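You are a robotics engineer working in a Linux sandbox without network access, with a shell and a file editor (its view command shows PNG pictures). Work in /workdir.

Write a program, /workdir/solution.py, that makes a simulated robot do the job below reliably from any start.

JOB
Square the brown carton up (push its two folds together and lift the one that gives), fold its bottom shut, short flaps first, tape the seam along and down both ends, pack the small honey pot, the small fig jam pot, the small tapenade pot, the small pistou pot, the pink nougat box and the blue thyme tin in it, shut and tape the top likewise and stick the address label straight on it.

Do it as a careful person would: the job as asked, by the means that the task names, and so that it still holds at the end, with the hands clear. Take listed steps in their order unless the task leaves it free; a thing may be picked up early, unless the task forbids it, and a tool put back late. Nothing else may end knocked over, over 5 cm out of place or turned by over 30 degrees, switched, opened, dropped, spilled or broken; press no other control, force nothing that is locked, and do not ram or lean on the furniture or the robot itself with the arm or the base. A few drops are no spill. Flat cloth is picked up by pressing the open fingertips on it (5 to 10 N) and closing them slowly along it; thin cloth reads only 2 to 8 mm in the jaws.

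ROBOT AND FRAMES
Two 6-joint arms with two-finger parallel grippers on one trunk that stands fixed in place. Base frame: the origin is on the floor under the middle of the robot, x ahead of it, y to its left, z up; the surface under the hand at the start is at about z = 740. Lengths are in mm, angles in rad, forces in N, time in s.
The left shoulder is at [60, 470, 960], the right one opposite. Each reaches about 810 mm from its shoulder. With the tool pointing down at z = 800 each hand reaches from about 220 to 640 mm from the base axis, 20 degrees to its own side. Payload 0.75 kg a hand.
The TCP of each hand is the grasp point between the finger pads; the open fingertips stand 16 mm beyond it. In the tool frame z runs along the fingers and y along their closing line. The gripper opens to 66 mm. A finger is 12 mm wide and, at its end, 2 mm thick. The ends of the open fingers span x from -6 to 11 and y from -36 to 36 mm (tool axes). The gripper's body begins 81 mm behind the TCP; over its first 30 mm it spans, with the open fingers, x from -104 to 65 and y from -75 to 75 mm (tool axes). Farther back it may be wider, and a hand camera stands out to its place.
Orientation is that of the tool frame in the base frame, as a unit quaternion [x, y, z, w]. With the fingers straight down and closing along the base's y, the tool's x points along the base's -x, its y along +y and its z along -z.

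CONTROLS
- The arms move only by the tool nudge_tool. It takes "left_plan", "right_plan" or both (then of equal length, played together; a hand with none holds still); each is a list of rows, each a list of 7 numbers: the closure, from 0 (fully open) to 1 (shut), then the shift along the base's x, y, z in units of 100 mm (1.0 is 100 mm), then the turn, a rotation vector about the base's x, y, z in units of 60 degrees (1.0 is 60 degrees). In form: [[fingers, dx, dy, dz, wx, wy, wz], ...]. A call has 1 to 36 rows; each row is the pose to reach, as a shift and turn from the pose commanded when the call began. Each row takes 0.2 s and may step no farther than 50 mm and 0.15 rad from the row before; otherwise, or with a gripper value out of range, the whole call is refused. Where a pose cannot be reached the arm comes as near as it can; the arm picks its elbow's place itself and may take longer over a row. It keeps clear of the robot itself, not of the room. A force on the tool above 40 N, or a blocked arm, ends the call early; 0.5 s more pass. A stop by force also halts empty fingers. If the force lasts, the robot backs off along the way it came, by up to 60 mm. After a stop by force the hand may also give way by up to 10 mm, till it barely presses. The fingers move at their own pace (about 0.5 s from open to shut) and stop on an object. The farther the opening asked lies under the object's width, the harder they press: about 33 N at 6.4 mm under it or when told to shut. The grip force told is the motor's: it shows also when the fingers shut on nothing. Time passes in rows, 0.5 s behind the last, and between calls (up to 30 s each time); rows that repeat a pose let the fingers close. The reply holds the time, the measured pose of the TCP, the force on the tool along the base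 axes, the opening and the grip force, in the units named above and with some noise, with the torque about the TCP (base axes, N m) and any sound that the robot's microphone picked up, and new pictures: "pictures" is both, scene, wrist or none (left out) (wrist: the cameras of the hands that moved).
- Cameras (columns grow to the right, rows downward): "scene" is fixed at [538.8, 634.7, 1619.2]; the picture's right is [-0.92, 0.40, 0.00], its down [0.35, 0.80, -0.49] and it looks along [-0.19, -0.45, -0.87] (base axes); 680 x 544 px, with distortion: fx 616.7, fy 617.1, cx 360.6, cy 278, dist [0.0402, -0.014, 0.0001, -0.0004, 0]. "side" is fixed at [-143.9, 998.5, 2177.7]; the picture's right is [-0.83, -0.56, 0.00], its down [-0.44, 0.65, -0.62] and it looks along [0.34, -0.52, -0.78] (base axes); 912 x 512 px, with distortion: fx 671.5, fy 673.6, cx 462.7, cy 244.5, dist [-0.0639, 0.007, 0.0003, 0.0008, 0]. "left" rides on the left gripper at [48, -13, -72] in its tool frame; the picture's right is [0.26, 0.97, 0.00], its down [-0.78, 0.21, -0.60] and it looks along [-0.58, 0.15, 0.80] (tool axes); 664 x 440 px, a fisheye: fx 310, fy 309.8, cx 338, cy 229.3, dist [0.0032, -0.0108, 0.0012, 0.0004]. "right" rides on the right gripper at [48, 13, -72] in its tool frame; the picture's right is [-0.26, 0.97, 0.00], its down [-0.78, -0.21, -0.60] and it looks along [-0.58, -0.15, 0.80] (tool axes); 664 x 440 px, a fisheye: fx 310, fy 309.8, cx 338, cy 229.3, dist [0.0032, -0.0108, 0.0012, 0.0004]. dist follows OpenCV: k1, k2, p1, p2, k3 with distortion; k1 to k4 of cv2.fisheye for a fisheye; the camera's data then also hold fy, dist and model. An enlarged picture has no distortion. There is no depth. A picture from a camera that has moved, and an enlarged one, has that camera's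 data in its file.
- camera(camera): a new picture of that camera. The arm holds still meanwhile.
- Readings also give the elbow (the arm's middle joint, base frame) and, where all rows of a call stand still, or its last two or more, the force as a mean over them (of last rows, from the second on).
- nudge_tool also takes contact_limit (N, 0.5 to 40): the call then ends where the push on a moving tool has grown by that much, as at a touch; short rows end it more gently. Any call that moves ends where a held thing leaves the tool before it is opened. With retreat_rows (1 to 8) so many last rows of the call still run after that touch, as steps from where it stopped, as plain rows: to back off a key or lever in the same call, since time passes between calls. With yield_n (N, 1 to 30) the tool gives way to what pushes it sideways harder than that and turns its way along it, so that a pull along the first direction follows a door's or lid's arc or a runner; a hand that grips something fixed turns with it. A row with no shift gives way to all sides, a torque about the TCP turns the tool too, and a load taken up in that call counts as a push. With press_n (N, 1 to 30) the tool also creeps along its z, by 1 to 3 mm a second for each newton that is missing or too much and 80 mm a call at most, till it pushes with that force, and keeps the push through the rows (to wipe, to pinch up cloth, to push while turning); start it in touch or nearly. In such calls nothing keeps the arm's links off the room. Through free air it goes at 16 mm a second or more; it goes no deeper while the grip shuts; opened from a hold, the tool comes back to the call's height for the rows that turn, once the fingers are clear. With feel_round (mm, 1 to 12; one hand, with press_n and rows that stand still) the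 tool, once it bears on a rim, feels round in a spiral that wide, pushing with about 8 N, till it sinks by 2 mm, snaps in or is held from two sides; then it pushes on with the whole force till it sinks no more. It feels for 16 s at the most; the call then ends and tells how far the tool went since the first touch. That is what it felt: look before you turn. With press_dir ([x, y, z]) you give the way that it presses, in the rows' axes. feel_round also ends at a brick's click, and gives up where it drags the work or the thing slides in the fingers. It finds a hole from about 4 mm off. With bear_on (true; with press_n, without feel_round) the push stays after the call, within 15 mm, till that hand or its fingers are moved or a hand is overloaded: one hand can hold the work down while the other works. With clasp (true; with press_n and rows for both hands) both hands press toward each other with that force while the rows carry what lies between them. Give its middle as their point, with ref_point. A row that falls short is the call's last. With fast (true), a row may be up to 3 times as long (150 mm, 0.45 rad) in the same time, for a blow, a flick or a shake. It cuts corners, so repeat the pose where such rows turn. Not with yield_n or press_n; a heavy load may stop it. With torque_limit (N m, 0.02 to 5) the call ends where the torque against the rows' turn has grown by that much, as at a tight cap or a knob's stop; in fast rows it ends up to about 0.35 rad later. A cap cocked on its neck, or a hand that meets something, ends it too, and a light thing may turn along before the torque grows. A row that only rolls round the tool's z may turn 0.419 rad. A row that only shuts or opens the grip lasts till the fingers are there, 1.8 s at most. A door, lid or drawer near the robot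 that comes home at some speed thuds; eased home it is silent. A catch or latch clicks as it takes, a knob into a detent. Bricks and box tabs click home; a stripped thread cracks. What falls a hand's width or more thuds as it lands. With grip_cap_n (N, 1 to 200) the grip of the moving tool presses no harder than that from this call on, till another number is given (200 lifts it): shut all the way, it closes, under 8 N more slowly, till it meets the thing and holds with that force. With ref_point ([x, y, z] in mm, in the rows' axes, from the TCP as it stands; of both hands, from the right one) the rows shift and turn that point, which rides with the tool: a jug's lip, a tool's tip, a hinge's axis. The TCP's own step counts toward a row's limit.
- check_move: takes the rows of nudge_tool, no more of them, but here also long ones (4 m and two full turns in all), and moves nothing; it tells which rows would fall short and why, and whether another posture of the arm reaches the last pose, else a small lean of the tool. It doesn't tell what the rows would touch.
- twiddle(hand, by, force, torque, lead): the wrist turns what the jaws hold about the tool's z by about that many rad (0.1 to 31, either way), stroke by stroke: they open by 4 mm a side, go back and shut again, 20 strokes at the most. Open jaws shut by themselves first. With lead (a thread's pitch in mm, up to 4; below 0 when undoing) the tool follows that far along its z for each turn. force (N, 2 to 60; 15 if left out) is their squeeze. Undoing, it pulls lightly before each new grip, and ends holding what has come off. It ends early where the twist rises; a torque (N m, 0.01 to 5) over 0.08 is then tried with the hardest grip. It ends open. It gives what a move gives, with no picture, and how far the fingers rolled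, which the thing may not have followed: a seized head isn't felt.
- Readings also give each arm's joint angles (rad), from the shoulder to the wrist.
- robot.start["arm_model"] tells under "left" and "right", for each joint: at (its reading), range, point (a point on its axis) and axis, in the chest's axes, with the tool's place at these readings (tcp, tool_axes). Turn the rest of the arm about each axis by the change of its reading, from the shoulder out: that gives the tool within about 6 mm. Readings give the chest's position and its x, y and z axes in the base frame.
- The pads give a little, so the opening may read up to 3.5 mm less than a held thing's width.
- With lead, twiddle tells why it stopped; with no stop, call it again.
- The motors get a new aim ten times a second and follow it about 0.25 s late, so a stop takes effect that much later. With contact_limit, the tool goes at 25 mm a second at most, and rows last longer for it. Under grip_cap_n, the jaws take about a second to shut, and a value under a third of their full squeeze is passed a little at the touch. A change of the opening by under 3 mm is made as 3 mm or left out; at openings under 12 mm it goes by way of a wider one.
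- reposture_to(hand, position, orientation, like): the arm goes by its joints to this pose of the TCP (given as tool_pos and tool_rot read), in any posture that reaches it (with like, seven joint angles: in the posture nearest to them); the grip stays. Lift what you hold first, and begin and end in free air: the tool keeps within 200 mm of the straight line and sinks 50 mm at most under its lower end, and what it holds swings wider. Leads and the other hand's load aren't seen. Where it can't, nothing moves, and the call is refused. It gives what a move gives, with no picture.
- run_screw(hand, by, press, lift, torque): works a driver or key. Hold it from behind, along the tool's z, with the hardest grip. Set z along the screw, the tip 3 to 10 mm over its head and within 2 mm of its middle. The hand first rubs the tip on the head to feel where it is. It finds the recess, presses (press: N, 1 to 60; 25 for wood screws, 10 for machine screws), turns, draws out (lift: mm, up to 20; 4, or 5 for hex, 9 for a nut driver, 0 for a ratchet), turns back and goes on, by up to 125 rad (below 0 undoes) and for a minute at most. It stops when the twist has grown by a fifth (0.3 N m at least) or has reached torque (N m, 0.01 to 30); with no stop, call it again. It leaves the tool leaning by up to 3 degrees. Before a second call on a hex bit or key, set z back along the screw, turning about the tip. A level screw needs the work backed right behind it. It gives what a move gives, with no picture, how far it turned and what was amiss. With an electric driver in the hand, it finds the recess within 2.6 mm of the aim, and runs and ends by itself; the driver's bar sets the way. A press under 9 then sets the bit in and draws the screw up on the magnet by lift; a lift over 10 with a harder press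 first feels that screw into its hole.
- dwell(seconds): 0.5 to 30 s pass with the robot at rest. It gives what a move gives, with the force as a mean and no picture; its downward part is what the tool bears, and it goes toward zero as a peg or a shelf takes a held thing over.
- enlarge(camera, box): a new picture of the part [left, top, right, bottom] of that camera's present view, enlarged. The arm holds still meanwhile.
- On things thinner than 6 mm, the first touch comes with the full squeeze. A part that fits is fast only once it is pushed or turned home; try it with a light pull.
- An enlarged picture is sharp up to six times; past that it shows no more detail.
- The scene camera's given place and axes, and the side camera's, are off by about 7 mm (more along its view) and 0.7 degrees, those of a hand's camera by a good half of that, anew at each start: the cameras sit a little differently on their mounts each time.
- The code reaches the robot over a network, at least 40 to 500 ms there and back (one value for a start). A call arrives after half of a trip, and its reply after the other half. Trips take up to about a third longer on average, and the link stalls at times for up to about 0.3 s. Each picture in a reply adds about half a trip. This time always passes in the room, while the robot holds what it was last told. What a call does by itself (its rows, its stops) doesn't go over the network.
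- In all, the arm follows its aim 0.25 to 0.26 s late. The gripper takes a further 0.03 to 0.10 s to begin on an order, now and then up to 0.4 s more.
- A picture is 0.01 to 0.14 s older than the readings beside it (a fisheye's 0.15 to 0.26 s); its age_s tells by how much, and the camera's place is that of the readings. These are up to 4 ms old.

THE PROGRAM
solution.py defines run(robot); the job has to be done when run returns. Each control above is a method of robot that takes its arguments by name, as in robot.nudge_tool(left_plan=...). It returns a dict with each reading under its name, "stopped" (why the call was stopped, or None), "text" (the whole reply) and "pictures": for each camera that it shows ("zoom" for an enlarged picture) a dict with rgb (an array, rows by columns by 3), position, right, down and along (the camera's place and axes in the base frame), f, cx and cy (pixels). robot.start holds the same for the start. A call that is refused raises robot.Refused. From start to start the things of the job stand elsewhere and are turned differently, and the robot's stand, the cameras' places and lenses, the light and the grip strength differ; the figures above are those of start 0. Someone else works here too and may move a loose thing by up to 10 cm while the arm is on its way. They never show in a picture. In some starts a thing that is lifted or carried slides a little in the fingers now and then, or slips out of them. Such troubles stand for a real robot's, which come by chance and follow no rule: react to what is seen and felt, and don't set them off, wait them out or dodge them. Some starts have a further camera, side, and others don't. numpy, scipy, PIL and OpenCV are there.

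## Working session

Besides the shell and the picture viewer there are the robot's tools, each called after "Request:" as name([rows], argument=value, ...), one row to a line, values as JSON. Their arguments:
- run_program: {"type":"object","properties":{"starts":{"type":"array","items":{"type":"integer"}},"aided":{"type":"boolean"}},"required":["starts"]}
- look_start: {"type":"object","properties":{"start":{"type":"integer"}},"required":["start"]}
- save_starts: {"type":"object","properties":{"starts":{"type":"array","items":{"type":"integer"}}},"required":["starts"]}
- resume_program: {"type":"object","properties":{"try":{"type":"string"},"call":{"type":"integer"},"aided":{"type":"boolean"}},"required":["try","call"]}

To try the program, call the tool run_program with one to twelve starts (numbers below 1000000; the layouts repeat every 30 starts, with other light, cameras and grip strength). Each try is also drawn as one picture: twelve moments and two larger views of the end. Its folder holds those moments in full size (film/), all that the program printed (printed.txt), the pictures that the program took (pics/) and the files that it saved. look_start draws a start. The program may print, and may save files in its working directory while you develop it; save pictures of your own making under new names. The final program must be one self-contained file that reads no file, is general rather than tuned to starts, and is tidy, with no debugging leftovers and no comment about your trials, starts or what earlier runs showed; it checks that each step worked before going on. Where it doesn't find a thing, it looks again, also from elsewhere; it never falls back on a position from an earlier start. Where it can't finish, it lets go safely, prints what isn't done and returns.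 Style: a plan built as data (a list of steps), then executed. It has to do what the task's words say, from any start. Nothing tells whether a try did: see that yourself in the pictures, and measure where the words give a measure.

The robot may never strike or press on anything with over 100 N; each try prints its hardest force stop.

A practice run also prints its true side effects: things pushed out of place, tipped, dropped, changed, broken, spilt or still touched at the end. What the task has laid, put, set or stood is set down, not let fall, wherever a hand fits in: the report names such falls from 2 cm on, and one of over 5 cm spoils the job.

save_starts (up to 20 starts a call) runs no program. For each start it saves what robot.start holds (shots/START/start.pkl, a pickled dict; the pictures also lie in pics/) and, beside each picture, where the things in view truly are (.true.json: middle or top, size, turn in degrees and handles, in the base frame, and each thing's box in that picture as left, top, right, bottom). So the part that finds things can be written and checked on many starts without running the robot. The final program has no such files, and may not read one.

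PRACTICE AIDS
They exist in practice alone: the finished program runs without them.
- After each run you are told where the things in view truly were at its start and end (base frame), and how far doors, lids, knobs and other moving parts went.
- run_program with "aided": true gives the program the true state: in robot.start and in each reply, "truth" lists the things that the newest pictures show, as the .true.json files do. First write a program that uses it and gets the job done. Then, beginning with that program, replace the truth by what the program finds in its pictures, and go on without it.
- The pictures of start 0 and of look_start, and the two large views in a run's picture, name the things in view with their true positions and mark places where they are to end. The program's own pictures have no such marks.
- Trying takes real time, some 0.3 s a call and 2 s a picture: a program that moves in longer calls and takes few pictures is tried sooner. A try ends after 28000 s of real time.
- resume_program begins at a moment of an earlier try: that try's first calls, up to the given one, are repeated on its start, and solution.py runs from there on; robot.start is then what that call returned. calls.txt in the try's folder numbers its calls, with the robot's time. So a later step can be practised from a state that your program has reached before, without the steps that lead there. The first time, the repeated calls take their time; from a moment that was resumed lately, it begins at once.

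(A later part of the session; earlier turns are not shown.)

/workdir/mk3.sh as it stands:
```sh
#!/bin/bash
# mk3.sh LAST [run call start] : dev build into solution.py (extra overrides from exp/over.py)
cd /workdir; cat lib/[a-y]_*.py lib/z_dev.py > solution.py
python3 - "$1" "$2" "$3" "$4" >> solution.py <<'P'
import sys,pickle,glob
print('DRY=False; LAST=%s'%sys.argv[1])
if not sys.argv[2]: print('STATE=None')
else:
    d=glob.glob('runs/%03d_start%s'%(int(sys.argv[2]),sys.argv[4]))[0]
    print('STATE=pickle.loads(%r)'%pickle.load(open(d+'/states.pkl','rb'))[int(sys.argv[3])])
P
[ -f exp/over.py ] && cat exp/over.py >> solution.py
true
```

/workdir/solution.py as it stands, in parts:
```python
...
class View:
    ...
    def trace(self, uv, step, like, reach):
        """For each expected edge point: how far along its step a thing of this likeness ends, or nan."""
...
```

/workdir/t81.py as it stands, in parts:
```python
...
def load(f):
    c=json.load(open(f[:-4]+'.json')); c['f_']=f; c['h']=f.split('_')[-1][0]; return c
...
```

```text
truly, parts that move: brown carton left bottom flap turns from 90 (shut) to 0 (open) degrees: 0 at the start, 0 to 124.7 on the way, 89.8 at the end; brown carton back bottom flap turns from 90 (shut) to 0 (open) degrees: 0 at the start, 0 to 90.3 on the way, 90 at the end; brown carton front bottom flap turns from 90 (shut) to 0 (open) degrees: 0 at the start, -1.3 to 90.4 on the way, 90 at the end; brown carton right bottom flap turns from 90 (shut) to 0 (open) degrees: -0 at the start, -0 to 123.4 on the way, 89.8 at the end; brown carton left wall turns from 90 (shut) to 0 (open) degrees: 2 at the start, 2 to 135 on the way, 88 at the end; brown carton back wall turns from 90 (shut) to 0 (open) degrees: 178 at the start, 45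 to 178 on the way, 92 at the end; brown carton right wall turns from 90 (shut) to 0 (open) degrees: 2 at the start, 2 to 135 on the way, 88 at the end; brown carton left top flap turns from 90 (shut) to 0 (open) degrees: 0 at the start, 0 to 107.4 on the way, 90 at the end
The carton is packed, taped and labelled.

start 11039: the program ran to its end; ended at 1166 s after 603 calls; force stops 0; side effects: none; picture: runs/122_start11039/film.png
truly, at the start (base frame, mm): brown carton middle [394.0, 66.0, 742.0], turned -84.0 degrees; small honey pot middle [518.0, 345.0, 769.0], turned -147.0 degrees; brown carton inside top [354.0, 62.0, 838.0], turned -84.0 degrees; small fig jam pot middle [444.0, 298.0, 769.0], turned -147.0 degrees; small tapenade pot middle [474.0, 414.0, 769.0], turned -147.0 degrees; small pistou pot middle [400.0, 367.0, 769.0], turned -147.0 degrees; pink nougat box middle [429.0, 483.0, 762.0], turned -147.0 degrees; blue thyme tin middle [355.0, 436.0, 765.0], turned -147.0 degrees; address label middle [517.0, -300.0, 815.0], turned -92.0 degrees; brown carton left bottom flap middle [303.0, 66.0, 749.0], turned to 0.0 degrees (shut 90.0, open 0.0); brown carton front bottom flap middle [300.0, 56.0, 742.0], turned to 0.0 degrees (shut 90.0, open 0.0); brown carton left wall middle [393.0, 76.0, 749.0], turned to 2.0 degrees (shut 90.0, open 0.0); brown carton back bottom flap middle [321.0, -133.0, 752.0], turned to 0.0 degrees (shut 90.0, open 0.0); brown carton right bottom flap middle [326.0, -143.0, 745.0], turned to -0.0 degrees (shut 90.0, open 0.0); brown carton back wall middle [415.0, -123.0, 752.0], turned to 178.0 degrees (shut 90.0, open 0.0); brown carton left top flap middle [482.0, 86.0, 749.0], turned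 to 0.0 degrees (shut 90.0, open 0.0)
truly, at the end (base frame, mm): brown carton middle [400.0, 67.0, 787.0], turned 2.0 degrees; small honey pot middle [477.0, -65.0, 768.0], turned 54.0 degrees; brown carton inside top [402.0, -30.0, 748.0], turned 2.0 degrees; small fig jam pot middle [476.0, 3.0, 768.0], turned 134.0 degrees; small tapenade pot middle [415.0, -71.0, 768.0], turned -142.0 degrees; pink nougat box middle [344.0, -63.0, 761.0], turned -92.0 degrees; blue thyme tin middle [344.0, 0.0, 764.0], turned -90.0 degrees; address label middle [405.0, 7.0, 835.0], turned -89.0 degrees; red tape gun middle [419.0, -450.0, 769.0], turned -3.0 degrees; preserves board middle [436.0, 391.0, 744.0], turned -147.0 degrees; label feeder middle [545.0, -301.0, 777.0], turned -92.0 degrees; brown carton back wall middle [411.0, -126.0, 787.0], turned to 91.9 degrees (shut 90.0, open 0.0); brown carton back top flap middle [410.0, -78.0, 833.0], turned to 90.2 degrees (shut 90.0, open 0.0); brown carton left top flap middle [347.0, -30.0, 829.0], turned to 90.0 degrees (shut 90.0, open 0.0); brown carton front top flap middle [401.0, 19.0, 833.0], turned to 90.2 degrees (shut 90.0, open 0.0); brown carton right top flap middle [464.0, -29.0, 829.0], turned to 90.0 degrees (shut 90.0, open 0.0)
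truly, parts that move: brown carton left bottom flap turns from 90 (shut) to 0 (open) degrees: 0 at the start, 0 to 125 on the way, 89.8 at the end; brown carton front bottom flap turns from 90 (shut) to 0 (open) degrees: 0 at the start, -2.1 to 90.3 on the way, 90 at the end; brown carton left wall turns from 90 (shut) to 0 (open) degrees: 2 at the start, 2 to 135 on the way, 88.1 at the end; brown carton back bottom flap turns from 90 (shut) to 0 (open) degrees: 0 at the start, -0.1 to 90.3 on the way, 90 at the end; brown carton right bottom flap turns from 90 (shut) to 0 (open) degrees: -0 at the start, -0 to 122.3 on the way, 89.8 at the end; brown carton back wall turns from 90 (shut) to 0 (open) degrees: 178 at the start, 45 to 178 on the way, 91.9 at the end; brown carton left top flap turns from 90 (shut) to 0 (open) degrees: 0 at the start, 0 to 106.3 on the way, 90 at the end; brown carton back top flap turns from 90 (shut) to 0 (open) degrees: 0 at the start, -0.5 to 90.3 on the way, 90.2 at the end
Could not pack the honey pot: a move was stopped: stopped in row 6 (left hand): the held thing left the tool; the commanded pose is now the measured one.
Could not pack the fig jam pot: the fig jam pot is not where it was.
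The carton is packed, taped and labelled.
```

```bash
cd /workdir; ls runs/122_start11028/pics | tr '\n' ' ' | cut -c1-900; echo; sed -n 60,100p runs/122_start11028/calls.txt | cut -c1-150; sed -n 1,130p lib/e_view.py
```

```text
000_left.json 000_left.png 000_right.json 000_right.png 000_scene.json 000_scene.png 000_side.json 000_side.png 002_right.json 002_right.png 005_right.json 005_right.png 010_right.json 010_right.png 015_right.json 015_right.png 018_right.json 018_right.png 023_right.json 023_right.png 028_right.json 028_right.png 032_right.json 032_right.png 038_left.json 038_left.png 043_left.json 043_left.png 048_left.json 048_left.png 051_left.json 051_left.png 056_left.json 056_left.png 061_left.json 061_left.png 065_left.json 065_left.png 071_right.json 071_right.png 075_right.json 075_right.png 078_left.json 078_left.png 082_right.json 082_right.png 096_right.json 096_right.png 121_left.json 121_left.png 125_left.json 125_left.png 129_left.json 129_left.png 133_left.json 133_left.png 136_left.json 136_left.png 141_left.json 141_left.png 144_right.json 144_right.png 147_right.json 147_right.png 152_

60 86.0 s reposture_to
61 87.1 s dwell
62 87.2 s camera
63 89.6 s reposture_to
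64 90.6 s dwell
65 90.7 s camera
66 97.5 s reposture_to
67 98.6 s dwell
68 98.6 s camera
69 100.2 s nudge_tool
70 102.0 s reposture_to
71 103.2 s nudge_tool
72 104.3 s reposture_to
73 105.9 s nudge_tool
74 107.2 s nudge_tool
75 111.4 s nudge_tool
76 113.7 s nudge_tool
77 115.0 s reposture_to
78 116.1 s nudge_tool
79 117.2 s dwell
80 117.2 s camera
81 119.2 s reposture_to
82 120.7 s reposture_to
83 122.2 s nudge_tool
84 123.0 s nudge_tool
85 123.9 s nudge_tool
86 125.1 s nudge_tool
87 127.0 s nudge_tool
88 129.0 s nudge_tool
89 132.4 s nudge_tool
90 137.3 s nudge_tool
91 139.2 s nudge_tool
92 142.6 s nudge_tool
93 147.1 s nudge_tool
94 154.7 s dwell
95 162.2 s nudge_tool
96 163.8 s nudge_tool
97 165.1 s reposture_to
98 166.3 s nudge_tool
99 167.3 s dwell
100 167.4 s camera


# ---------------------------------------------------------------- the carton in a picture

def card_edges(carton):
    """Points on the rims of both faces of every piece of card: the piece's number, and place, along and outward in its own axes."""
    pieces, parts = [], []
    for k, (_, _, (x, y, z)) in enumerate(carton.boxes()):
        for face in (-z, z):
            parts.append(rectangle(x, y, face, 11))
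            parts[-1][2, :, 2] = np.sign(face)
            pieces += [k] * parts[-1].shape[1]
    return np.array(pieces), np.concatenate(parts, 1)


def placed(boxes, pieces, edges):
    """Such edges in the base frame."""
    middles, axes = (np.array([b[k] for b in boxes])[pieces] for k in (0, 1))
    out = np.einsum('nij,knj->kni', axes, edges)
    out[0] += middles
    return out


def outline(view, boxes, pieces, edges):
    """Which of the edges show as a piece's contour, the ways outward from them, and which of them have no card behind them."""
    eye, (points, along, corner) = view.camera[0], placed(boxes, pieces, edges)
    out = unit(np.cross(points - eye, along))
    out *= np.sign((out * corner).sum(1))[:, None]
    own = placed(boxes, pieces, edges[[0, 2]] * [[[1, 1, 1]], [[0, 0, 1]]])[1]
    contour = ((out * own).sum(1) > 0) & ((out * (corner - own)).sum(1) > 0)
    behind = np.min([cast(eye, unit(points + d * out - eye), boxes) for d in (1, 5)], 0) - norm(points - eye)
    seen = contour & (behind > 25)
    return seen, np.stack([points, along, out])[:, seen], np.isinf(behind[seen])


def card_colour(view, boxes):
    """A likeness for card in this picture's light, taken from where the boxes are expected."""
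    uv = view.project(np.vstack([box_skin((middle, axes, .8 * half)) for middle, axes, half in boxes]))
    rgb = sample(view.rgb, uv)
    hue, saturation, _ = hsv(np.vstack([rgb[brown(rgb) * sample(view.free, uv) > .9], [190, 150, 100]]))
    (reddest, usual), palest = np.percentile(hue, (20, 50)), np.percentile(saturation, 20)

    def like(rgb):
        hue, saturation, value = hsv(rgb)
        return ramp(hue - reddest, -6, -2.5) * ramp(hue - usual, 26, 14) * ramp(saturation / palest, .5, .75) * ramp(value, 15, 30)

    return like


def fit_carton(view, carton, like, reaches):
    """Move the carton and its open flaps until its contours lie on those in the picture. Gives it and the share that does."""
    pieces, edges = card_edges(carton)
    loose, shares = [name for name in FLAPS if carton.flaps[name] != 90], []
    slack = 4 if carton.lower == 0 and carton.axes[2, 2] < .5 else 1

    def make(x):
        return carton.but(carton.middle[:2] + x[:2], rot(Z, x[2]) @ carton.axes, x[3], **dict(zip(loose, x[4:])))

    def measure(x, reach):
        seen, shown, outer = outline(view, make(x).boxes(), pieces, edges)
        shares.append(Match(view, shown[:, outer], like, reach).share)
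        use = outer | (reach < 9)
        match, use = Match(view, shown[:, use], like, reach), np.flatnonzero(seen)[use]
        return lambda x: match.misfit(placed(make(x).boxes(), pieces[use], edges[:1, use])[0])

    x = vec(0, 0, 0, carton.skew, *[carton.flaps[name] for name in loose])
    x = refine(x, vec(20, 20, 8, slack, *[2] * len(loose)), measure, reaches, x * [1, 1, 1, slack > 1, *[1] * len(loose)])
    return make(x), shares[-1]


def flap_angle(view, carton, like, name):
    """A flap's angle: the given one, unless its contour is missing there and clear at another."""
    pieces, edges = card_edges(carton)
    own = (pieces == 4 + 2 * FLAPS.index(name)) & (edges[0, :, 1] > -FLAP / 2)

    def fit(angle):
        match = Match(view, outline(view, carton.but(**{name: angle}).boxes(), pieces[own], edges[:, own])[1], like, 3)
        return match.hits / max(match.count, 8), angle

    share, angle = fit(carton.flaps[name])
    if angle == 90 or share > .25:
        return angle
    return max([(.6, angle)] + [fit(a) for a in np.arange(-20, 85, 1.5)])[1]


def match_carton(view, carton):
    """Such a fit after a search for the carton's place and its flaps' angles."""
    reaches, like = (22, 16, 11, 8, 6, 4, 3, 3), card_colour(view, carton.boxes())
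    best, share = fit_carton(view, carton, like, reaches)
    if share < .74:
        _, edges, outer = outline(view, carton.boxes(), *card_edges(carton))
        edges = edges[:, outer]
        edges[0, :, :2] -= carton.middle[:2]
        place = search(view, edges, like, vec(*carton.middle[:2], 0), (110, 110, 24), 14)
        other, other_share = fit_carton(view, carton.but(place, rot(Z, place[2]) @ carton.axes), like, reaches)
        best = other if other_share > share + .1 else best
    return fit_carton(view, best.but(**{name: flap_angle(view, best, like, name) for name in FLAPS}), like, reaches[3:])


def place_carton(view, expected, guesses):
    """The carton as the picture shows it: as expected, unless another guess fits clearly better. None if it is not seen clearly."""
    best, share = match_carton(view, expected)
    for guess in guesses:
        other, other_share = match_carton(view, guess)
        if other_share > share + .08:
            best, share = other, other_share
    return best if share > .74 else None


# ---------------------------------------------------------------- the flat carton and the tape gun in a picture

def match_edges(view, edges, like, place, span, width):
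    """The share of a thing's edges that is found, and its place near the given one. The edges are a function of the place."""
    def measure(x, reach):
        own = edges(x)
        matches.append(Match(view, moved(own, x), like, reach))
        return lambda x: matches[-1].misfit(moved(own, x)[0])

    matches = []
    found = refine(search(view, edges(place), like, place, span, width), vec(15, 15, 8), measure, (16, 12, 8, 6, 4, 3, 3))
    return matches[-1].share * (matches[-1].count > 25), found


def fit_edges(*args):
    share, found = match_edges(*args)
    return found if share > .62 else None


def place_flat(view, place):
    return fit_edges(view, lambda _: FLAT_EDGES, card_colour(view, flat_boxes(place)), place, (110, 110, 30), 14)
```

View /workdir/runs/122_start11028/film.png

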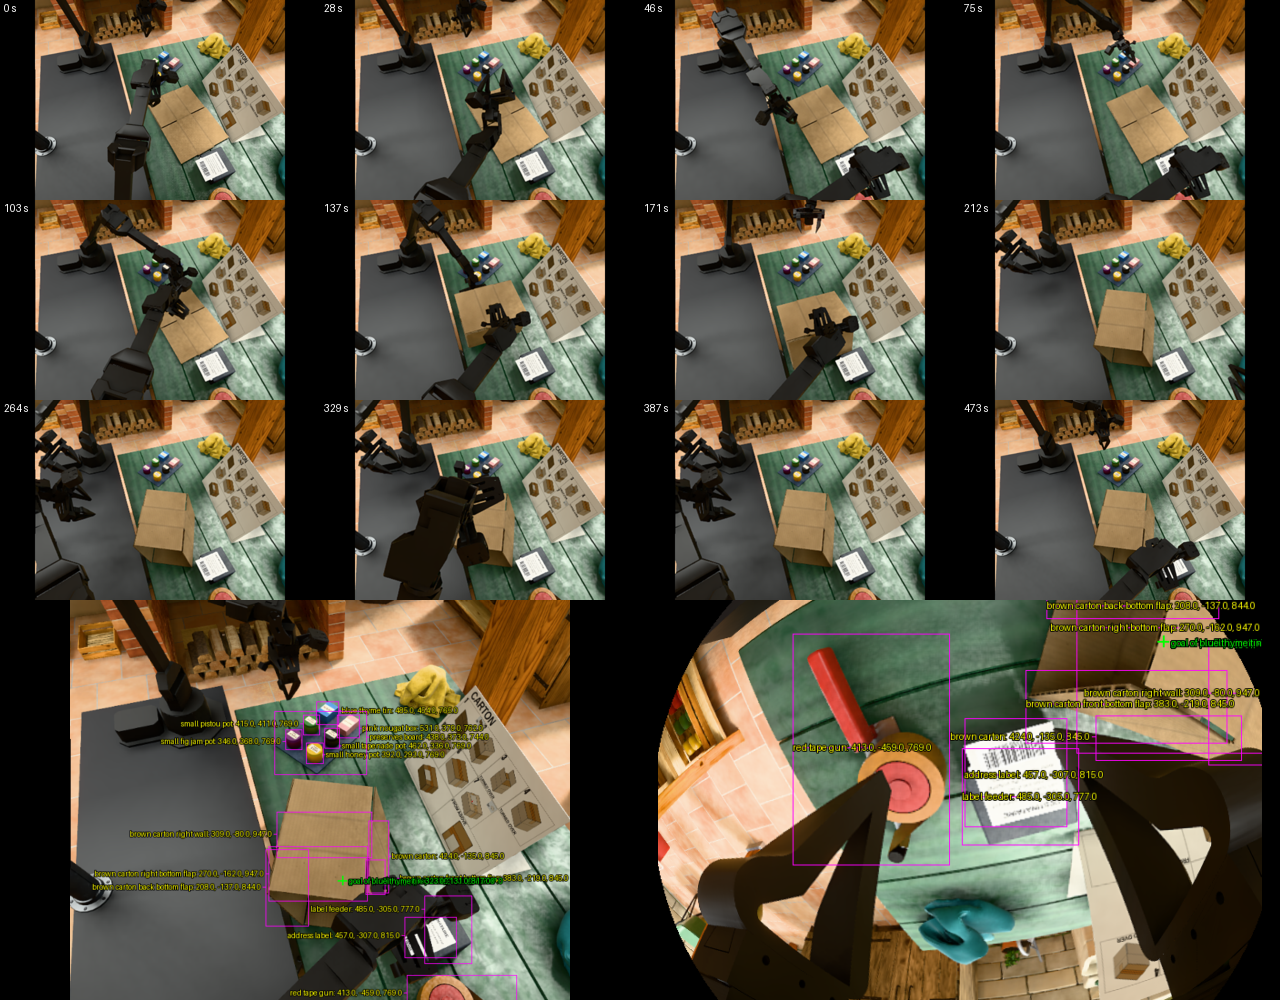

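```bash
cd /workdir; sed -n 100,135p runs/122_start11028/calls.txt | awk '{printf "%s:%s:%s ", $1,$2,substr($4,1,3)}'; ls runs/122_start11028/film; python3 - <<'EOF'
import cv2,numpy as np,glob
d='runs/122_start11028/'
f=sorted(glob.glob(d+'pics/*.png'))
f=[x for x in f if 96<=int(x.split('/')[-1][:3])<=160]
ims=[]
for x in f[:10]:
    im=cv2.resize(cv2.imread(x),(498,330)); cv2.putText(im,x.split('/')[-1],(5,20),0,.6,(0,0,255),2); ims.append(im)
g=sorted(glob.glob(d+'film/*'))
for x in g[6:8]:
    im=cv2.resize(cv2.imread(x),(498,330)); cv2.putText(im,x.split('/')[-1],(5,20),0,.6,(0,0,255),2); ims.append(im)
while len(ims)%3: ims.append(ims[0]*0)
cv2.imwrite('v/b.png',np.vstack([np.hstack(ims[i:i+3]) for i in range(0,len(ims),3)]))
EOF
```

```text
100:167.4:cam 101:169.8:rep 102:170.8:dwe 103:170.9:cam 104:173.6:rep 105:175.3:rep 106:176.3:dwe 107:176.4:cam 108:179.1:rep 109:180.1:dwe 110:180.2:cam 111:182.8:rep 112:183.9:dwe 113:183.9:cam 114:187.0:rep 115:189.4:rep 116:190.5:dwe 117:190.6:cam 118:193.0:rep 119:194.0:dwe 120:194.1:cam 121:197.0:rep 122:198.1:dwe 123:198.1:cam 124:200.7:rep 125:202.5:rep 126:203.6:dwe 127:203.6:cam 128:206.4:rep 129:207.4:dwe 130:207.5:cam 131:210.5:rep 132:211.6:dwe 133:211.6:cam 134:214.8:rep 135:217.2:rep 00_0s.png
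01_28s.png
02_46s.png
03_75s.png
04_103s.png
05_137s.png
06_171s.png
07_212s.png
08_264s.png
09_329s.png
10_387s.png
11_473s.png
```

View /workdir/v/b.png

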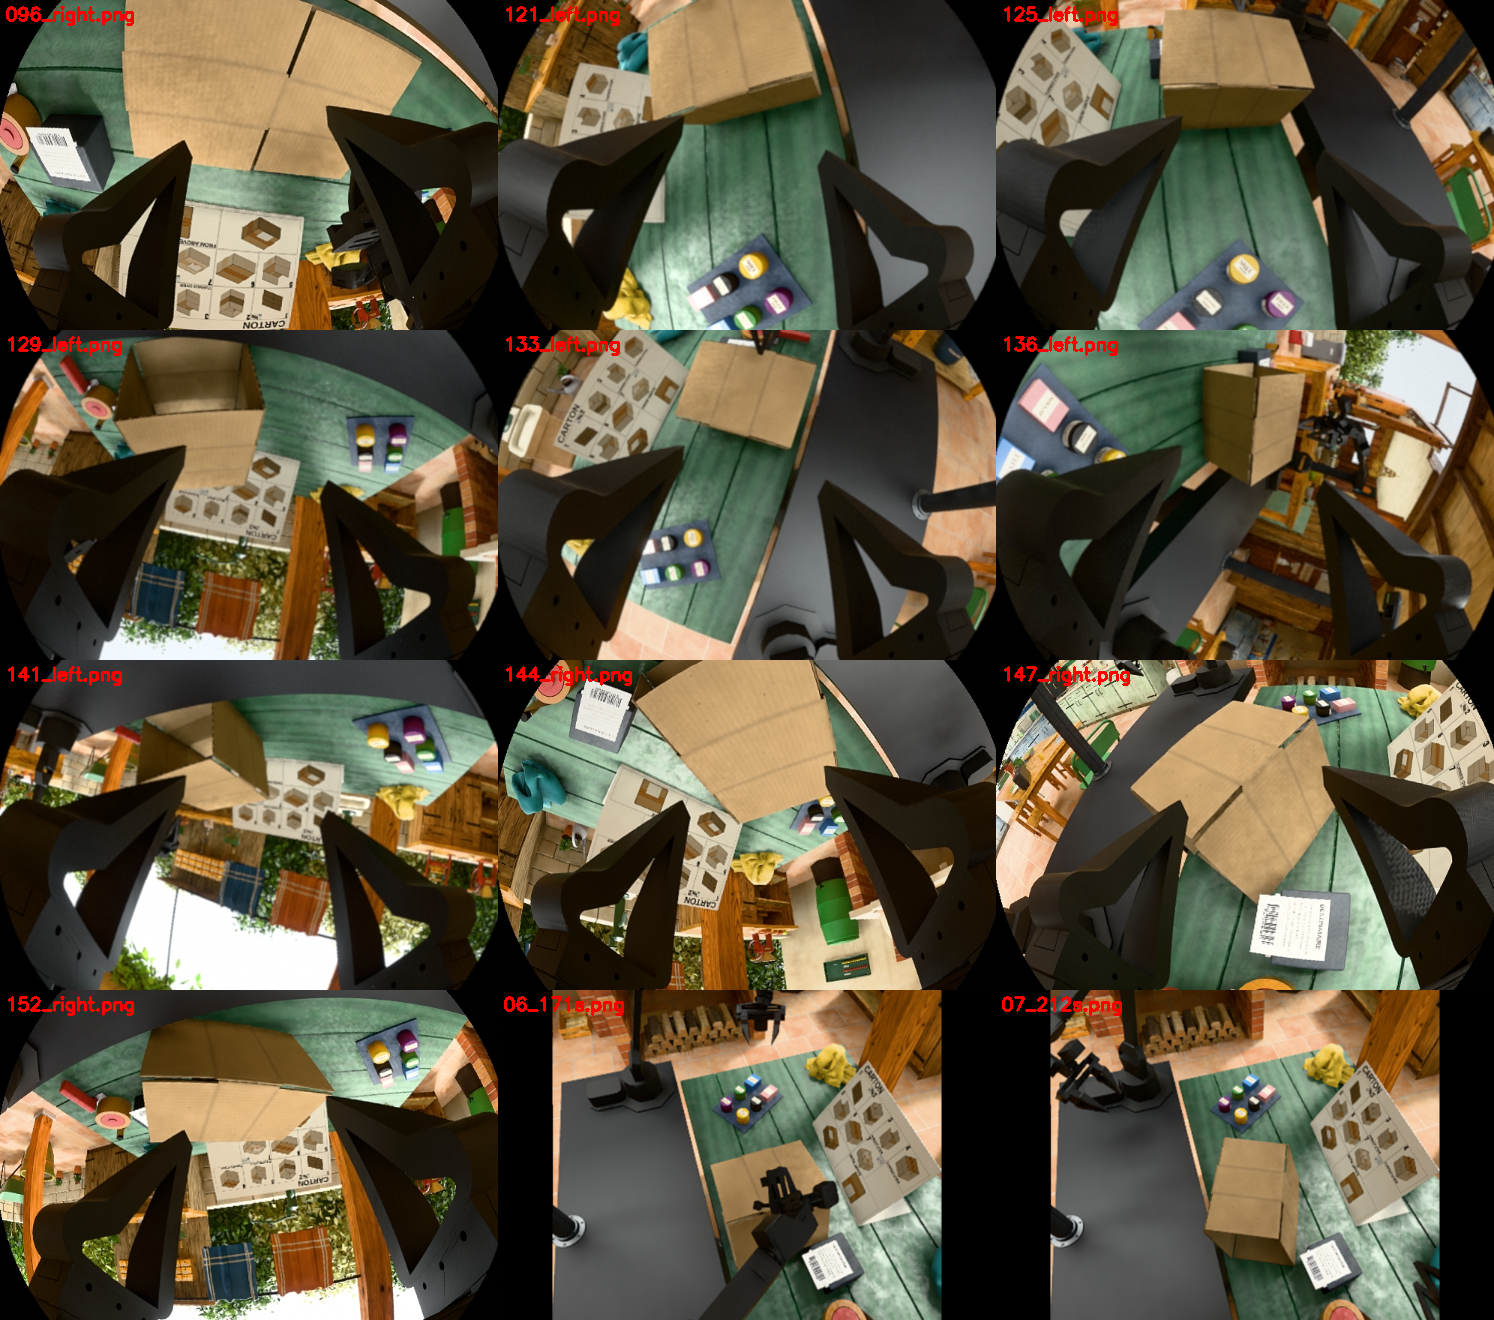

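```bash
cd /workdir; ./mk3.sh 3; cat t126.py | head -20
```

```text
from vv import *
ims=[];L=[]
for v in views(int(sys.argv[1]),int(sys.argv[2])):
    if str(v.n) not in sys.argv[3:]: continue
    name=PLAN[v.m['step']][2]['name']; t=[t for n,t in v.m['truth'].items() if n.endswith(name)]; im=bgr(v)
    if t: dots(im,v.project(tpoint(v,t[0]['centre'])[None]),r=2)
    ims.append(cv2.resize(im,(442,293))); L.append(str(v.n))
show(ims,3,1,L)
```

Request:
run_program(starts=[11028], aided=true)

```text
start 11028: the program ran to its end; ended at 169 s after 100 calls; force stops 0; side effects: none; picture: runs/123_start11028/film.png
truly, at the start (base frame, mm): brown carton middle [434.0, 68.0, 742.0], turned -80.0 degrees; small honey pot middle [392.0, 293.0, 769.0], turned 122.0 degrees; brown carton inside top [396.0, 61.0, 838.0], turned -80.0 degrees; small fig jam pot middle [346.0, 368.0, 769.0], turned 122.0 degrees; small tapenade pot middle [462.0, 336.0, 769.0], turned 122.0 degrees; small pistou pot middle [415.0, 411.0, 769.0], turned 122.0 degrees; pink nougat box middle [531.0, 379.0, 762.0], turned 122.0 degrees; blue thyme tin middle [485.0, 454.0, 765.0], turned 122.0 degrees; address label middle [457.0, -307.0, 815.0], turned -86.0 degrees; brown carton left bottom flap middle [344.0, 62.0, 749.0], turned to 0.0 degrees (shut 90.0, open 0.0); brown carton front bottom flap middle [342.0, 52.0, 742.0], turned to 0.0 degrees (shut 90.0, open 0.0); brown carton left wall middle [433.0, 78.0, 749.0], turned to 2.0 degrees (shut 90.0, open 0.0); brown carton back bottom flap middle [375.0, -135.0, 752.0], turned to 0.0 degrees (shut 90.0, open 0.0); brown carton right bottom flap middle [381.0, -145.0, 745.0], turned to -0.0 degrees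 (shut 90.0, open 0.0); preserves board middle [438.0, 373.0, 744.0], turned 122.0 degrees; brown carton back wall middle [468.0, -119.0, 752.0], turned to 178.0 degrees (shut 90.0, open 0.0)
truly, at the end (base frame, mm): brown carton middle [368.0, -18.0, 742.0], turned -88.0 degrees; small honey pot middle [392.0, 293.0, 769.0], turned 122.0 degrees; brown carton inside top [328.0, -19.0, 838.0], turned -88.0 degrees; small fig jam pot middle [346.0, 368.0, 769.0], turned 122.0 degrees; small tapenade pot middle [462.0, 336.0, 769.0], turned 122.0 degrees; small pistou pot middle [415.0, 411.0, 769.0], turned 122.0 degrees; pink nougat box middle [531.0, 379.0, 762.0], turned 122.0 degrees; blue thyme tin middle [485.0, 454.0, 765.0], turned 122.0 degrees; address label middle [457.0, -307.0, 815.0], turned -86.0 degrees; brown carton back wall middle [367.0, -4.0, 935.0], turned to 85.8 degrees (shut 90.0, open 0.0); brown carton right wall middle [371.0, -118.0, 839.0], turned to 94.2 degrees (shut 90.0, open 0.0); brown carton back bottom flap middle [274.0, -7.0, 935.0], turned to 0.0 degrees (shut 90.0, open 0.0); brown carton right bottom flap middle [281.0, -121.0, 838.0], turned to -0.1 degrees (shut 90.0, open 0.0); brown carton right top flap middle [460.0, -116.0, 838.0], turned to -0.0 degrees (shut 90.0, open 0.0); brown carton back top flap middle [461.0, -2.0, 935.0], turned to 0.0 degrees (shut 90.0, open 0.0); brown carton left bottom flap middle [275.0, 93.0, 838.0], turned to 0.2 degrees (shut 90.0, open 0.0)
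truly, parts that move: brown carton left bottom flap turns from 90 (shut) to 0 (open) degrees: 0 at the start, 0 to 0.2 on the way, 0.2 at the end; brown carton front bottom flap turns from 90 (shut) to 0 (open) degrees: 0 at the start, 0 to 0.9 on the way, 0.9 at the end; brown carton left wall turns from 90 (shut) to 0 (open) degrees: 2 at the start, 2 to 135 on the way, 94.2 at the end; brown carton back bottom flap turns from 90 (shut) to 0 (open) degrees: 0 at the start, 0 to 0 on the way, 0 at the end; brown carton right bottom flap turns from 90 (shut) to 0 (open) degrees: -0 at the start, -0.1 to -0 on the way, -0.1 at the end; brown carton back wall turns from 90 (shut) to 0 (open) degrees: 178 at the start, 45 to 178 on the way, 85.8 at the end; brown carton back top flap turns from 90 (shut) to 0 (open) degrees: 0 at the start, 0 to 0 on the way, 0 at the end; brown carton right top flap turns from 90 (shut) to 0 (open) degrees: -0 at the start, -0 to -0 on the way, -0 at the end
0#0 1#56 2#65 3#80 [end] #100 169s
```

```bash
cd /workdir; ls runs/122_start11028 | head; cat > exp/probe.py <<'EOF'
def run(robot):
    r = robot.start
    print({k: r[k] for k in r if k.endswith(('tool_pos', 'ft_force', 'clock'))})
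    for k in range(2):
        r = robot.camera(camera='side') if 1 else None
        T = r['truth']; T = T['things'] if isinstance(T, dict) else T
        for t in T:
            if 'carton' in t['name'] and 'flap' not in t['name']: print(t['name'], t['centre'], t.get('yaw'), t.get('now'), t.get('tilt'))
        if k == 0: robot.dwell(seconds=2)
EOF
cp exp/probe.py solution.py; sed -n 84,101p runs/123_start11028/calls.txt | awk '{printf "%s:%s:%s ", $1,$2,substr($4,1,3)}'; python3 - <<'EOF'
import pickle,numpy as np
T=pickle.load(open('/workdir/runs/123_start11028/trace.pkl','rb'))
for t in T[86:99]: print(t['n'],t['name'][:3],np.round(t['pose']['right'][0]),np.round(t['lag']['right']),t['force']['right'],np.round(t['pose']['left'][0]))
EOF
```

```text
calls.txt
film
film.png
pics
printed.txt
solution.py
84:125.2:nud 85:126.2:nud 86:127.4:nud 87:129.3:nud 88:131.3:nud 89:134.7:nud 90:139.7:nud 91:141.4:nud 92:144.6:nud 93:149.1:nud 94:156.7:dwe 95:164.2:nud 96:165.8:nud 97:167.2:rep 98:168.3:nud 99:169.4:dwe 100:169.4:cam 87 nud [ 341. -173.  772.] [ 8.  2. -2.] [-4.1, -17.1, 3.4] [334. 211. 757.]
88 nud [ 344. -172.  791.] [10.  2.  1.] [-0.4, -14.1, -4.9] [334. 211. 757.]
89 nud [ 337. -179.  868.] [3. 3. 1.] [5.4, -4.8, 3.0] [338. 186. 756.]
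90 nud [ 337. -118.  966.] [ 4. -0. -1.] [-1.3, -7.5, 20.5] [333. 107. 756.]
91 nud [336. -91. 965.] [ 3. -1. -1.] [-0.6, -5.0, 21.5] [332. 123. 756.]
92 nud [335. -89. 965.] [ 3.  0. -1.] [-0.9, -4.8, 21.0] [331. 300. 984.]
93 nud [333.  35. 911.] [ 2. -1.  3.] [-4.0, -9.1, 8.5] [331. 300. 985.]
94 dwe [334.  36. 911.] [2. 0. 3.] [-0.7, -8.1, 6.7] [332. 300. 986.]
95 nud [ 335. -143.  965.] [ 1.  1. -2.] [5.4, 6.3, 0.0] [333. 300. 988.]
96 nud [ 334. -169. 1010.] [ 0.  0. -1.] [0.6, 0.1, -5.2] [333. 300. 988.]
97 rep [ 334. -169. 1011.] [ 0.  0. -0.] [0.8, 0.6, -3.4] [ 246.  183. 1111.]
98 nud [ 334. -169. 1011.] [0. 0. 0.] [0.3, 1.8, -4.1] [ 245.  183. 1112.]
99 dwe [ 334. -169. 1011.] [0. 0. 0.] [1.2, 0.4, -3.0] [ 245.  183. 1112.]
```

Request:
resume_program(try="122_start11028", call=94, aided=true)

```text
start 11028: the program crashed; ended at 155 s after 1 calls; force stops 0; side effects: pc carton right is still touched; pc carton back is still touched; picture: runs/124_start11028/film.png
truly, at the start (base frame, mm): brown carton middle [434.0, 68.0, 742.0], turned -80.0 degrees; small honey pot middle [392.0, 293.0, 769.0], turned 122.0 degrees; brown carton inside top [396.0, 61.0, 838.0], turned -80.0 degrees; small fig jam pot middle [346.0, 368.0, 769.0], turned 122.0 degrees; small tapenade pot middle [462.0, 336.0, 769.0], turned 122.0 degrees; small pistou pot middle [415.0, 411.0, 769.0], turned 122.0 degrees; pink nougat box middle [531.0, 379.0, 762.0], turned 122.0 degrees; blue thyme tin middle [485.0, 454.0, 765.0], turned 122.0 degrees; address label middle [457.0, -307.0, 815.0], turned -86.0 degrees; brown carton left bottom flap middle [344.0, 62.0, 749.0], turned to 0.0 degrees (shut 90.0, open 0.0); brown carton front bottom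 flap middle [342.0, 52.0, 742.0], turned to 0.0 degrees (shut 90.0, open 0.0); brown carton left wall middle [433.0, 78.0, 749.0], turned to 2.0 degrees (shut 90.0, open 0.0); brown carton back bottom flap middle [375.0, -135.0, 752.0], turned to 0.0 degrees (shut 90.0, open 0.0); brown carton right bottom flap middle [381.0, -145.0, 745.0], turned to -0.0 degrees (shut 90.0, open 0.0); preserves board middle [438.0, 373.0, 744.0], turned 122.0 degrees; brown carton back wall middle [468.0, -119.0, 752.0], turned to 178.0 degrees (shut 90.0, open 0.0)
truly, at the end (base frame, mm): brown carton middle [358.0, -11.0, 743.0], turned -90.0 degrees; small honey pot middle [392.0, 293.0, 769.0], turned 122.0 degrees; brown carton inside top [316.0, -11.0, 839.0], turned -90.0 degrees; small fig jam pot middle [346.0, 368.0, 769.0], turned 122.0 degrees; small tapenade pot middle [462.0, 336.0, 769.0], turned 122.0 degrees; small pistou pot middle [415.0, 411.0, 769.0], turned 122.0 degrees; pink nougat box middle [531.0, 379.0, 762.0], turned 122.0 degrees; blue thyme tin middle [485.0, 454.0, 765.0], turned 122.0 degrees; address label middle [457.0, -307.0, 815.0], turned -86.0 degrees; brown carton back wall middle [355.0, 123.0, 881.0], turned to 45.0 degrees (shut 90.0, open 0.0); brown carton back bottom flap middle [261.0, 123.0, 878.0], turned to 0.0 degrees (shut 90.0, open 0.0); brown carton right wall middle [357.0, -50.0, 813.0], turned to 135.0 degrees (shut 90.0, open 0.0); brown carton back top flap middle [449.0, 123.0, 883.0], turned to 0.0 degrees (shut 90.0, open 0.0); brown carton right bottom flap middle [267.0, -51.0, 811.0], turned to -0.6 degrees (shut 90.0, open 0.0); brown carton left wall middle [357.0, 162.0, 811.0], turned to 135.0 degrees (shut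 90.0, open 0.0); brown carton right top flap middle [446.0, -50.0, 815.0], turned to -0.0 degrees (shut 90.0, open 0.0)
truly, parts that move: brown carton left bottom flap turns from 90 (shut) to 0 (open) degrees: 0 at the start, 0 to 1.1 on the way, 1.1 at the end; brown carton front bottom flap turns from 90 (shut) to 0 (open) degrees: 0 at the start, 0 to 1.2 on the way, 1.2 at the end; brown carton left wall turns from 90 (shut) to 0 (open) degrees: 2 at the start, 2 to 135 on the way, 135 at the end; brown carton back bottom flap turns from 90 (shut) to 0 (open) degrees: 0 at the start, 0 to 0 on the way, 0 at the end; brown carton right bottom flap turns from 90 (shut) to 0 (open) degrees: -0 at the start, -0.6 to -0 on the way, -0.6 at the end; brown carton back wall turns from 90 (shut) to 0 (open) degrees: 178 at the start, 45 to 178 on the way, 45 at the end; brown carton back top flap turns from 90 (shut) to 0 (open) degrees: 0 at the start, 0 to 0 on the way, 0 at the end; brown carton left top flap turns from 90 (shut) to 0 (open) degrees: 0 at the start, 0 to 0 on the way, 0 at the end
{'clock': 154.7, 'left_tool_pos': [326.6, 304.1, 985.4], 'left_ft_force': [0.8, -1.2, -2.4], 'right_tool_pos': [332.7, 40.7, 912.3], 'right_ft_force': [-3.4, -7.0, 6.9]}
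brown carton [358.0, -11.0, 743.0] -90.0 None 2
Traceback (most recent call last):
  File "solution.py", line 8, in run
    if 'carton' in t['name'] and 'flap' not in t['name']: print(t['name'], t['centre'], t.get('yaw'), t.get('now'), t.get('tilt'))
                                                                           ~^^^^^^^^^^
KeyError: 'centre'
```

```bash
cd /workdir; cat > exp/probe.py <<'EOF'
def run(robot):
    r = robot.start
    print({k: r[k] for k in r if k.endswith(('tool_pos', 'ft_force', 'clock')) and not k.startswith('left')})
    for k in range(3):
        r = robot.camera(camera='side')
        T = r['truth']; T = T['things'] if isinstance(T, dict) else T
        print([(t['name'][13:], t.get('centre'), t.get('yaw'), t.get('now'), t.get('tilt')) for t in T if 'carton' in t['name'] and 'flap' not in t['name']])
        robot.dwell(seconds=.5)
EOF
cp exp/probe.py solution.py
```

```text
(no output)
```

Request:
resume_program(try="122_start11028", call=95, aided=true)

```text
start 11028: the program ran to its end; ended at 166 s after 6 calls; force stops 0; side effects: pc carton right is still touched; picture: runs/125_start11028/film.png
truly, at the start (base frame, mm): brown carton middle [434.0, 68.0, 742.0], turned -80.0 degrees; small honey pot middle [392.0, 293.0, 769.0], turned 122.0 degrees; brown carton inside top [396.0, 61.0, 838.0], turned -80.0 degrees; small fig jam pot middle [346.0, 368.0, 769.0], turned 122.0 degrees; small tapenade pot middle [462.0, 336.0, 769.0], turned 122.0 degrees; small pistou pot middle [415.0, 411.0, 769.0], turned 122.0 degrees; pink nougat box middle [531.0, 379.0, 762.0], turned 122.0 degrees; blue thyme tin middle [485.0, 454.0, 765.0], turned 122.0 degrees; address label middle [457.0,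 -307.0, 815.0], turned -86.0 degrees; brown carton left bottom flap middle [344.0, 62.0, 749.0], turned to 0.0 degrees (shut 90.0, open 0.0); brown carton front bottom flap middle [342.0, 52.0, 742.0], turned to 0.0 degrees (shut 90.0, open 0.0); brown carton left wall middle [433.0, 78.0, 749.0], turned to 2.0 degrees (shut 90.0, open 0.0); brown carton back bottom flap middle [375.0, -135.0, 752.0], turned to 0.0 degrees (shut 90.0, open 0.0); brown carton right bottom flap middle [381.0, -145.0, 745.0], turned to -0.0 degrees (shut 90.0, open 0.0); preserves board middle [438.0, 373.0, 744.0], turned 122.0 degrees; brown carton back wall middle [468.0, -119.0, 752.0], turned to 178.0 degrees (shut 90.0, open 0.0)
truly, at the end (base frame, mm): brown carton middle [356.0, -110.0, 746.0], turned -90.0 degrees; small honey pot middle [392.0, 293.0, 769.0], turned 122.0 degrees; small fig jam pot middle [346.0, 368.0, 769.0], turned 122.0 degrees; small tapenade pot middle [462.0, 336.0, 769.0], turned 122.0 degrees; small pistou pot middle [415.0, 411.0, 769.0], turned 122.0 degrees; pink nougat box middle [531.0, 379.0, 762.0], turned 122.0 degrees; blue thyme tin middle [485.0, 454.0, 765.0], turned 122.0 degrees; address label middle [457.0, -307.0, 815.0], turned -86.0 degrees; brown carton back wall middle [357.0, -50.0, 930.0], turned to 73.8 degrees (shut 90.0, open 0.0); brown carton back bottom flap middle [263.0, -50.0, 930.0], turned to 0.0 degrees (shut 90.0, open 0.0); brown carton right wall middle [356.0, -187.0, 842.0], turned to 106.2 degrees (shut 90.0, open 0.0); brown carton right bottom flap middle [266.0, -187.0, 842.0], turned to -0.6 degrees (shut 90.0, open 0.0); brown carton back top flap middle [450.0, -51.0, 930.0], turned to 0.0 degrees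 (shut 90.0, open 0.0); brown carton right top flap middle [446.0, -188.0, 842.0], turned to -0.0 degrees (shut 90.0, open 0.0); brown carton left wall middle [357.0, 26.0, 833.0], turned to 106.2 degrees (shut 90.0, open 0.0); brown carton left bottom flap middle [267.0, 26.0, 834.0], turned to 1.1 degrees (shut 90.0, open 0.0)
truly, parts that move: brown carton left bottom flap turns from 90 (shut) to 0 (open) degrees: 0 at the start, 0 to 1.1 on the way, 1.1 at the end; brown carton front bottom flap turns from 90 (shut) to 0 (open) degrees: 0 at the start, 0 to 0 on the way, 0 at the end; brown carton left wall turns from 90 (shut) to 0 (open) degrees: 2 at the start, 2 to 135 on the way, 106.2 at the end; brown carton back bottom flap turns from 90 (shut) to 0 (open) degrees: 0 at the start, 0 to 0 on the way, 0 at the end; brown carton right bottom flap turns from 90 (shut) to 0 (open) degrees: -0 at the start, -0.6 to -0 on the way, -0.6 at the end; brown carton back wall turns from 90 (shut) to 0 (open) degrees: 178 at the start, 45 to 178 on the way, 73.8 at the end; brown carton right wall turns from 90 (shut) to 0 (open) degrees: 135 at the start, 106 to 135 on the way, 106.2 at the end; brown carton back top flap turns from 90 (shut) to 0 (open) degrees: 0 at the start, 0 to 0 on the way, 0 at the end
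{'clock': 162.2, 'right_tool_pos': [335.7, -138.3, 965.3], 'right_ft_force': [5.8, 5.1, -1.8]}
[('', [357.0, -109.0, 745.0], -91.0, None, 2), ('inside', None, -91.0, None, None), ('back wall', [357.0, -49.0, 930.0], None, 73.9, None), ('right wall', [356.0, -186.0, 842.0], None, 106.1, None), ('left wall', [358.0, 28.0, 833.0], None, 106.1, None)]
[('', [356.0, -109.0, 746.0], -90.0, None, 2), ('inside', None, -90.0, None, None), ('back wall', [357.0, -50.0, 930.0], None, 74.0, None), ('right wall', [356.0, -186.0, 842.0], None, 106.0, None), ('left wall', [357.0, 27.0, 833.0], None, 106.0, None)]
[('', [356.0, -110.0, 746.0], -90.0, None, 2), ('inside', None, -90.0, None, None), ('back wall', [357.0, -50.0, 930.0], None, 73.9, None), ('right wall', [356.0, -187.0, 842.0], None, 106.1, None), ('left wall', [357.0, 27.0, 833.0], None, 106.1, None)]
```

```bash
cd /workdir; cat > solution.py <<'EOF'
import cv2
def run(robot):
    r = robot.camera(camera='right'); cv2.imwrite('a.png', r['pictures']['right']['rgb'][..., ::-1])
    r = robot.enlarge(camera='right', box=[170, 120, 340, 250]); cv2.imwrite('b.png', r['pictures']['zoom']['rgb'][..., ::-1])
    r = robot.enlarge(camera='right', box=[380, 100, 550, 230]); cv2.imwrite('c.png', r['pictures']['zoom']['rgb'][..., ::-1])
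    r = robot.camera(camera='left'); cv2.imwrite('d.png', r['pictures']['left']['rgb'][..., ::-1])
EOF
```

```text
(no output)
```

Request:
resume_program(try="122_start11028", call=95)

```text
start 11028: the program ran to its end; ended at 163 s after 4 calls; force stops 0; side effects: pc carton right is still touched; picture: runs/126_start11028/film.png
truly, at the start (base frame, mm): brown carton middle [434.0, 68.0, 742.0], turned -80.0 degrees; small honey pot middle [392.0, 293.0, 769.0], turned 122.0 degrees; brown carton inside top [396.0, 61.0, 838.0], turned -80.0 degrees; small fig jam pot middle [346.0, 368.0, 769.0], turned 122.0 degrees; small tapenade pot middle [462.0, 336.0, 769.0], turned 122.0 degrees; small pistou pot middle [415.0, 411.0, 769.0], turned 122.0 degrees; pink nougat box middle [531.0, 379.0, 762.0], turned 122.0 degrees; blue thyme tin middle [485.0, 454.0, 765.0], turned 122.0 degrees; address label middle [457.0, -307.0, 815.0], turned -86.0 degrees; brown carton left bottom flap middle [344.0, 62.0, 749.0], turned to 0.0 degrees (shut 90.0, open 0.0); brown carton front bottom flap middle [342.0, 52.0, 742.0], turned to 0.0 degrees (shut 90.0, open 0.0); brown carton left wall middle [433.0, 78.0, 749.0], turned to 2.0 degrees (shut 90.0, open 0.0); brown carton back bottom flap middle [375.0, -135.0, 752.0], turned to 0.0 degrees (shut 90.0, open 0.0); brown carton right bottom flap middle [381.0, -145.0, 745.0], turned to -0.0 degrees (shut 90.0, open 0.0); preserves board middle [438.0, 373.0, 744.0], turned 122.0 degrees; brown carton back wall middle [468.0, -119.0, 752.0], turned to 178.0 degrees (shut 90.0, open 0.0)
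truly, at the end (base frame, mm): brown carton middle [357.0, -109.0, 746.0], turned -90.0 degrees; small honey pot middle [392.0, 293.0, 769.0], turned 122.0 degrees; brown carton inside top [317.0, -105.0, 842.0], turned -90.0 degrees; small fig jam pot middle [346.0, 368.0, 769.0], turned 122.0 degrees; small tapenade pot middle [462.0, 336.0, 769.0], turned 122.0 degrees; small pistou pot middle [415.0, 411.0, 769.0], turned 122.0 degrees; pink nougat box middle [531.0, 379.0, 762.0], turned 122.0 degrees; blue thyme tin middle [485.0, 454.0, 765.0], turned 122.0 degrees; address label middle [457.0, -307.0, 815.0], turned -86.0 degrees; brown carton back wall middle [357.0, -50.0, 930.0], turned to 74.0 degrees (shut 90.0, open 0.0); brown carton back bottom flap middle [263.0, -49.0, 930.0], turned to 0.0 degrees (shut 90.0, open 0.0); brown carton right wall middle [356.0, -186.0, 842.0], turned to 106.0 degrees (shut 90.0, open 0.0); brown carton right bottom flap middle [266.0, -186.0, 842.0], turned to -0.6 degrees (shut 90.0, open 0.0); brown carton back top flap middle [451.0, -51.0, 930.0], turned to 0.0 degrees (shut 90.0, open 0.0); brown carton right top flap middle [446.0, -187.0, 842.0], turned to -0.0 degrees (shut 90.0, open 0.0); brown carton left wall middle [358.0, 27.0, 833.0], turned to 106.0 degrees (shut 90.0, open 0.0)
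truly, parts that move: brown carton left bottom flap turns from 90 (shut) to 0 (open) degrees: 0 at the start, 0 to 0 on the way, 0 at the end; brown carton front bottom flap turns from 90 (shut) to 0 (open) degrees: 0 at the start, 0 to 0 on the way, 0 at the end; brown carton left wall turns from 90 (shut) to 0 (open) degrees: 2 at the start, 2 to 135 on the way, 106 at the end; brown carton back bottom flap turns from 90 (shut) to 0 (open) degrees: 0 at the start, 0 to 0 on the way, 0 at the end; brown carton right bottom flap turns from 90 (shut) to 0 (open) degrees: -0 at the start, -0.6 to -0 on the way, -0.6 at the end; brown carton back wall turns from 90 (shut) to 0 (open) degrees: 178 at the start, 45 to 178 on the way, 74 at the end; brown carton right wall turns from 90 (shut) to 0 (open) degrees: 135 at the start, 106 to 135 on the way, 106 at the end; brown carton back top flap turns from 90 (shut) to 0 (open) degrees: 0 at the start, 0 to 0 on the way, 0 at the end
```

```bash
cd /workdir; python3 - <<'EOF'
import cv2,numpy as np
ims=[cv2.resize(cv2.imread(f'runs/126_start11028/{k}.png'),(664,480)) for k in 'abcd']
cv2.imwrite('v/b.png',np.vstack([np.hstack(ims[:2]),np.hstack(ims[2:])]))
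EOF
```

```text
(no output)
```

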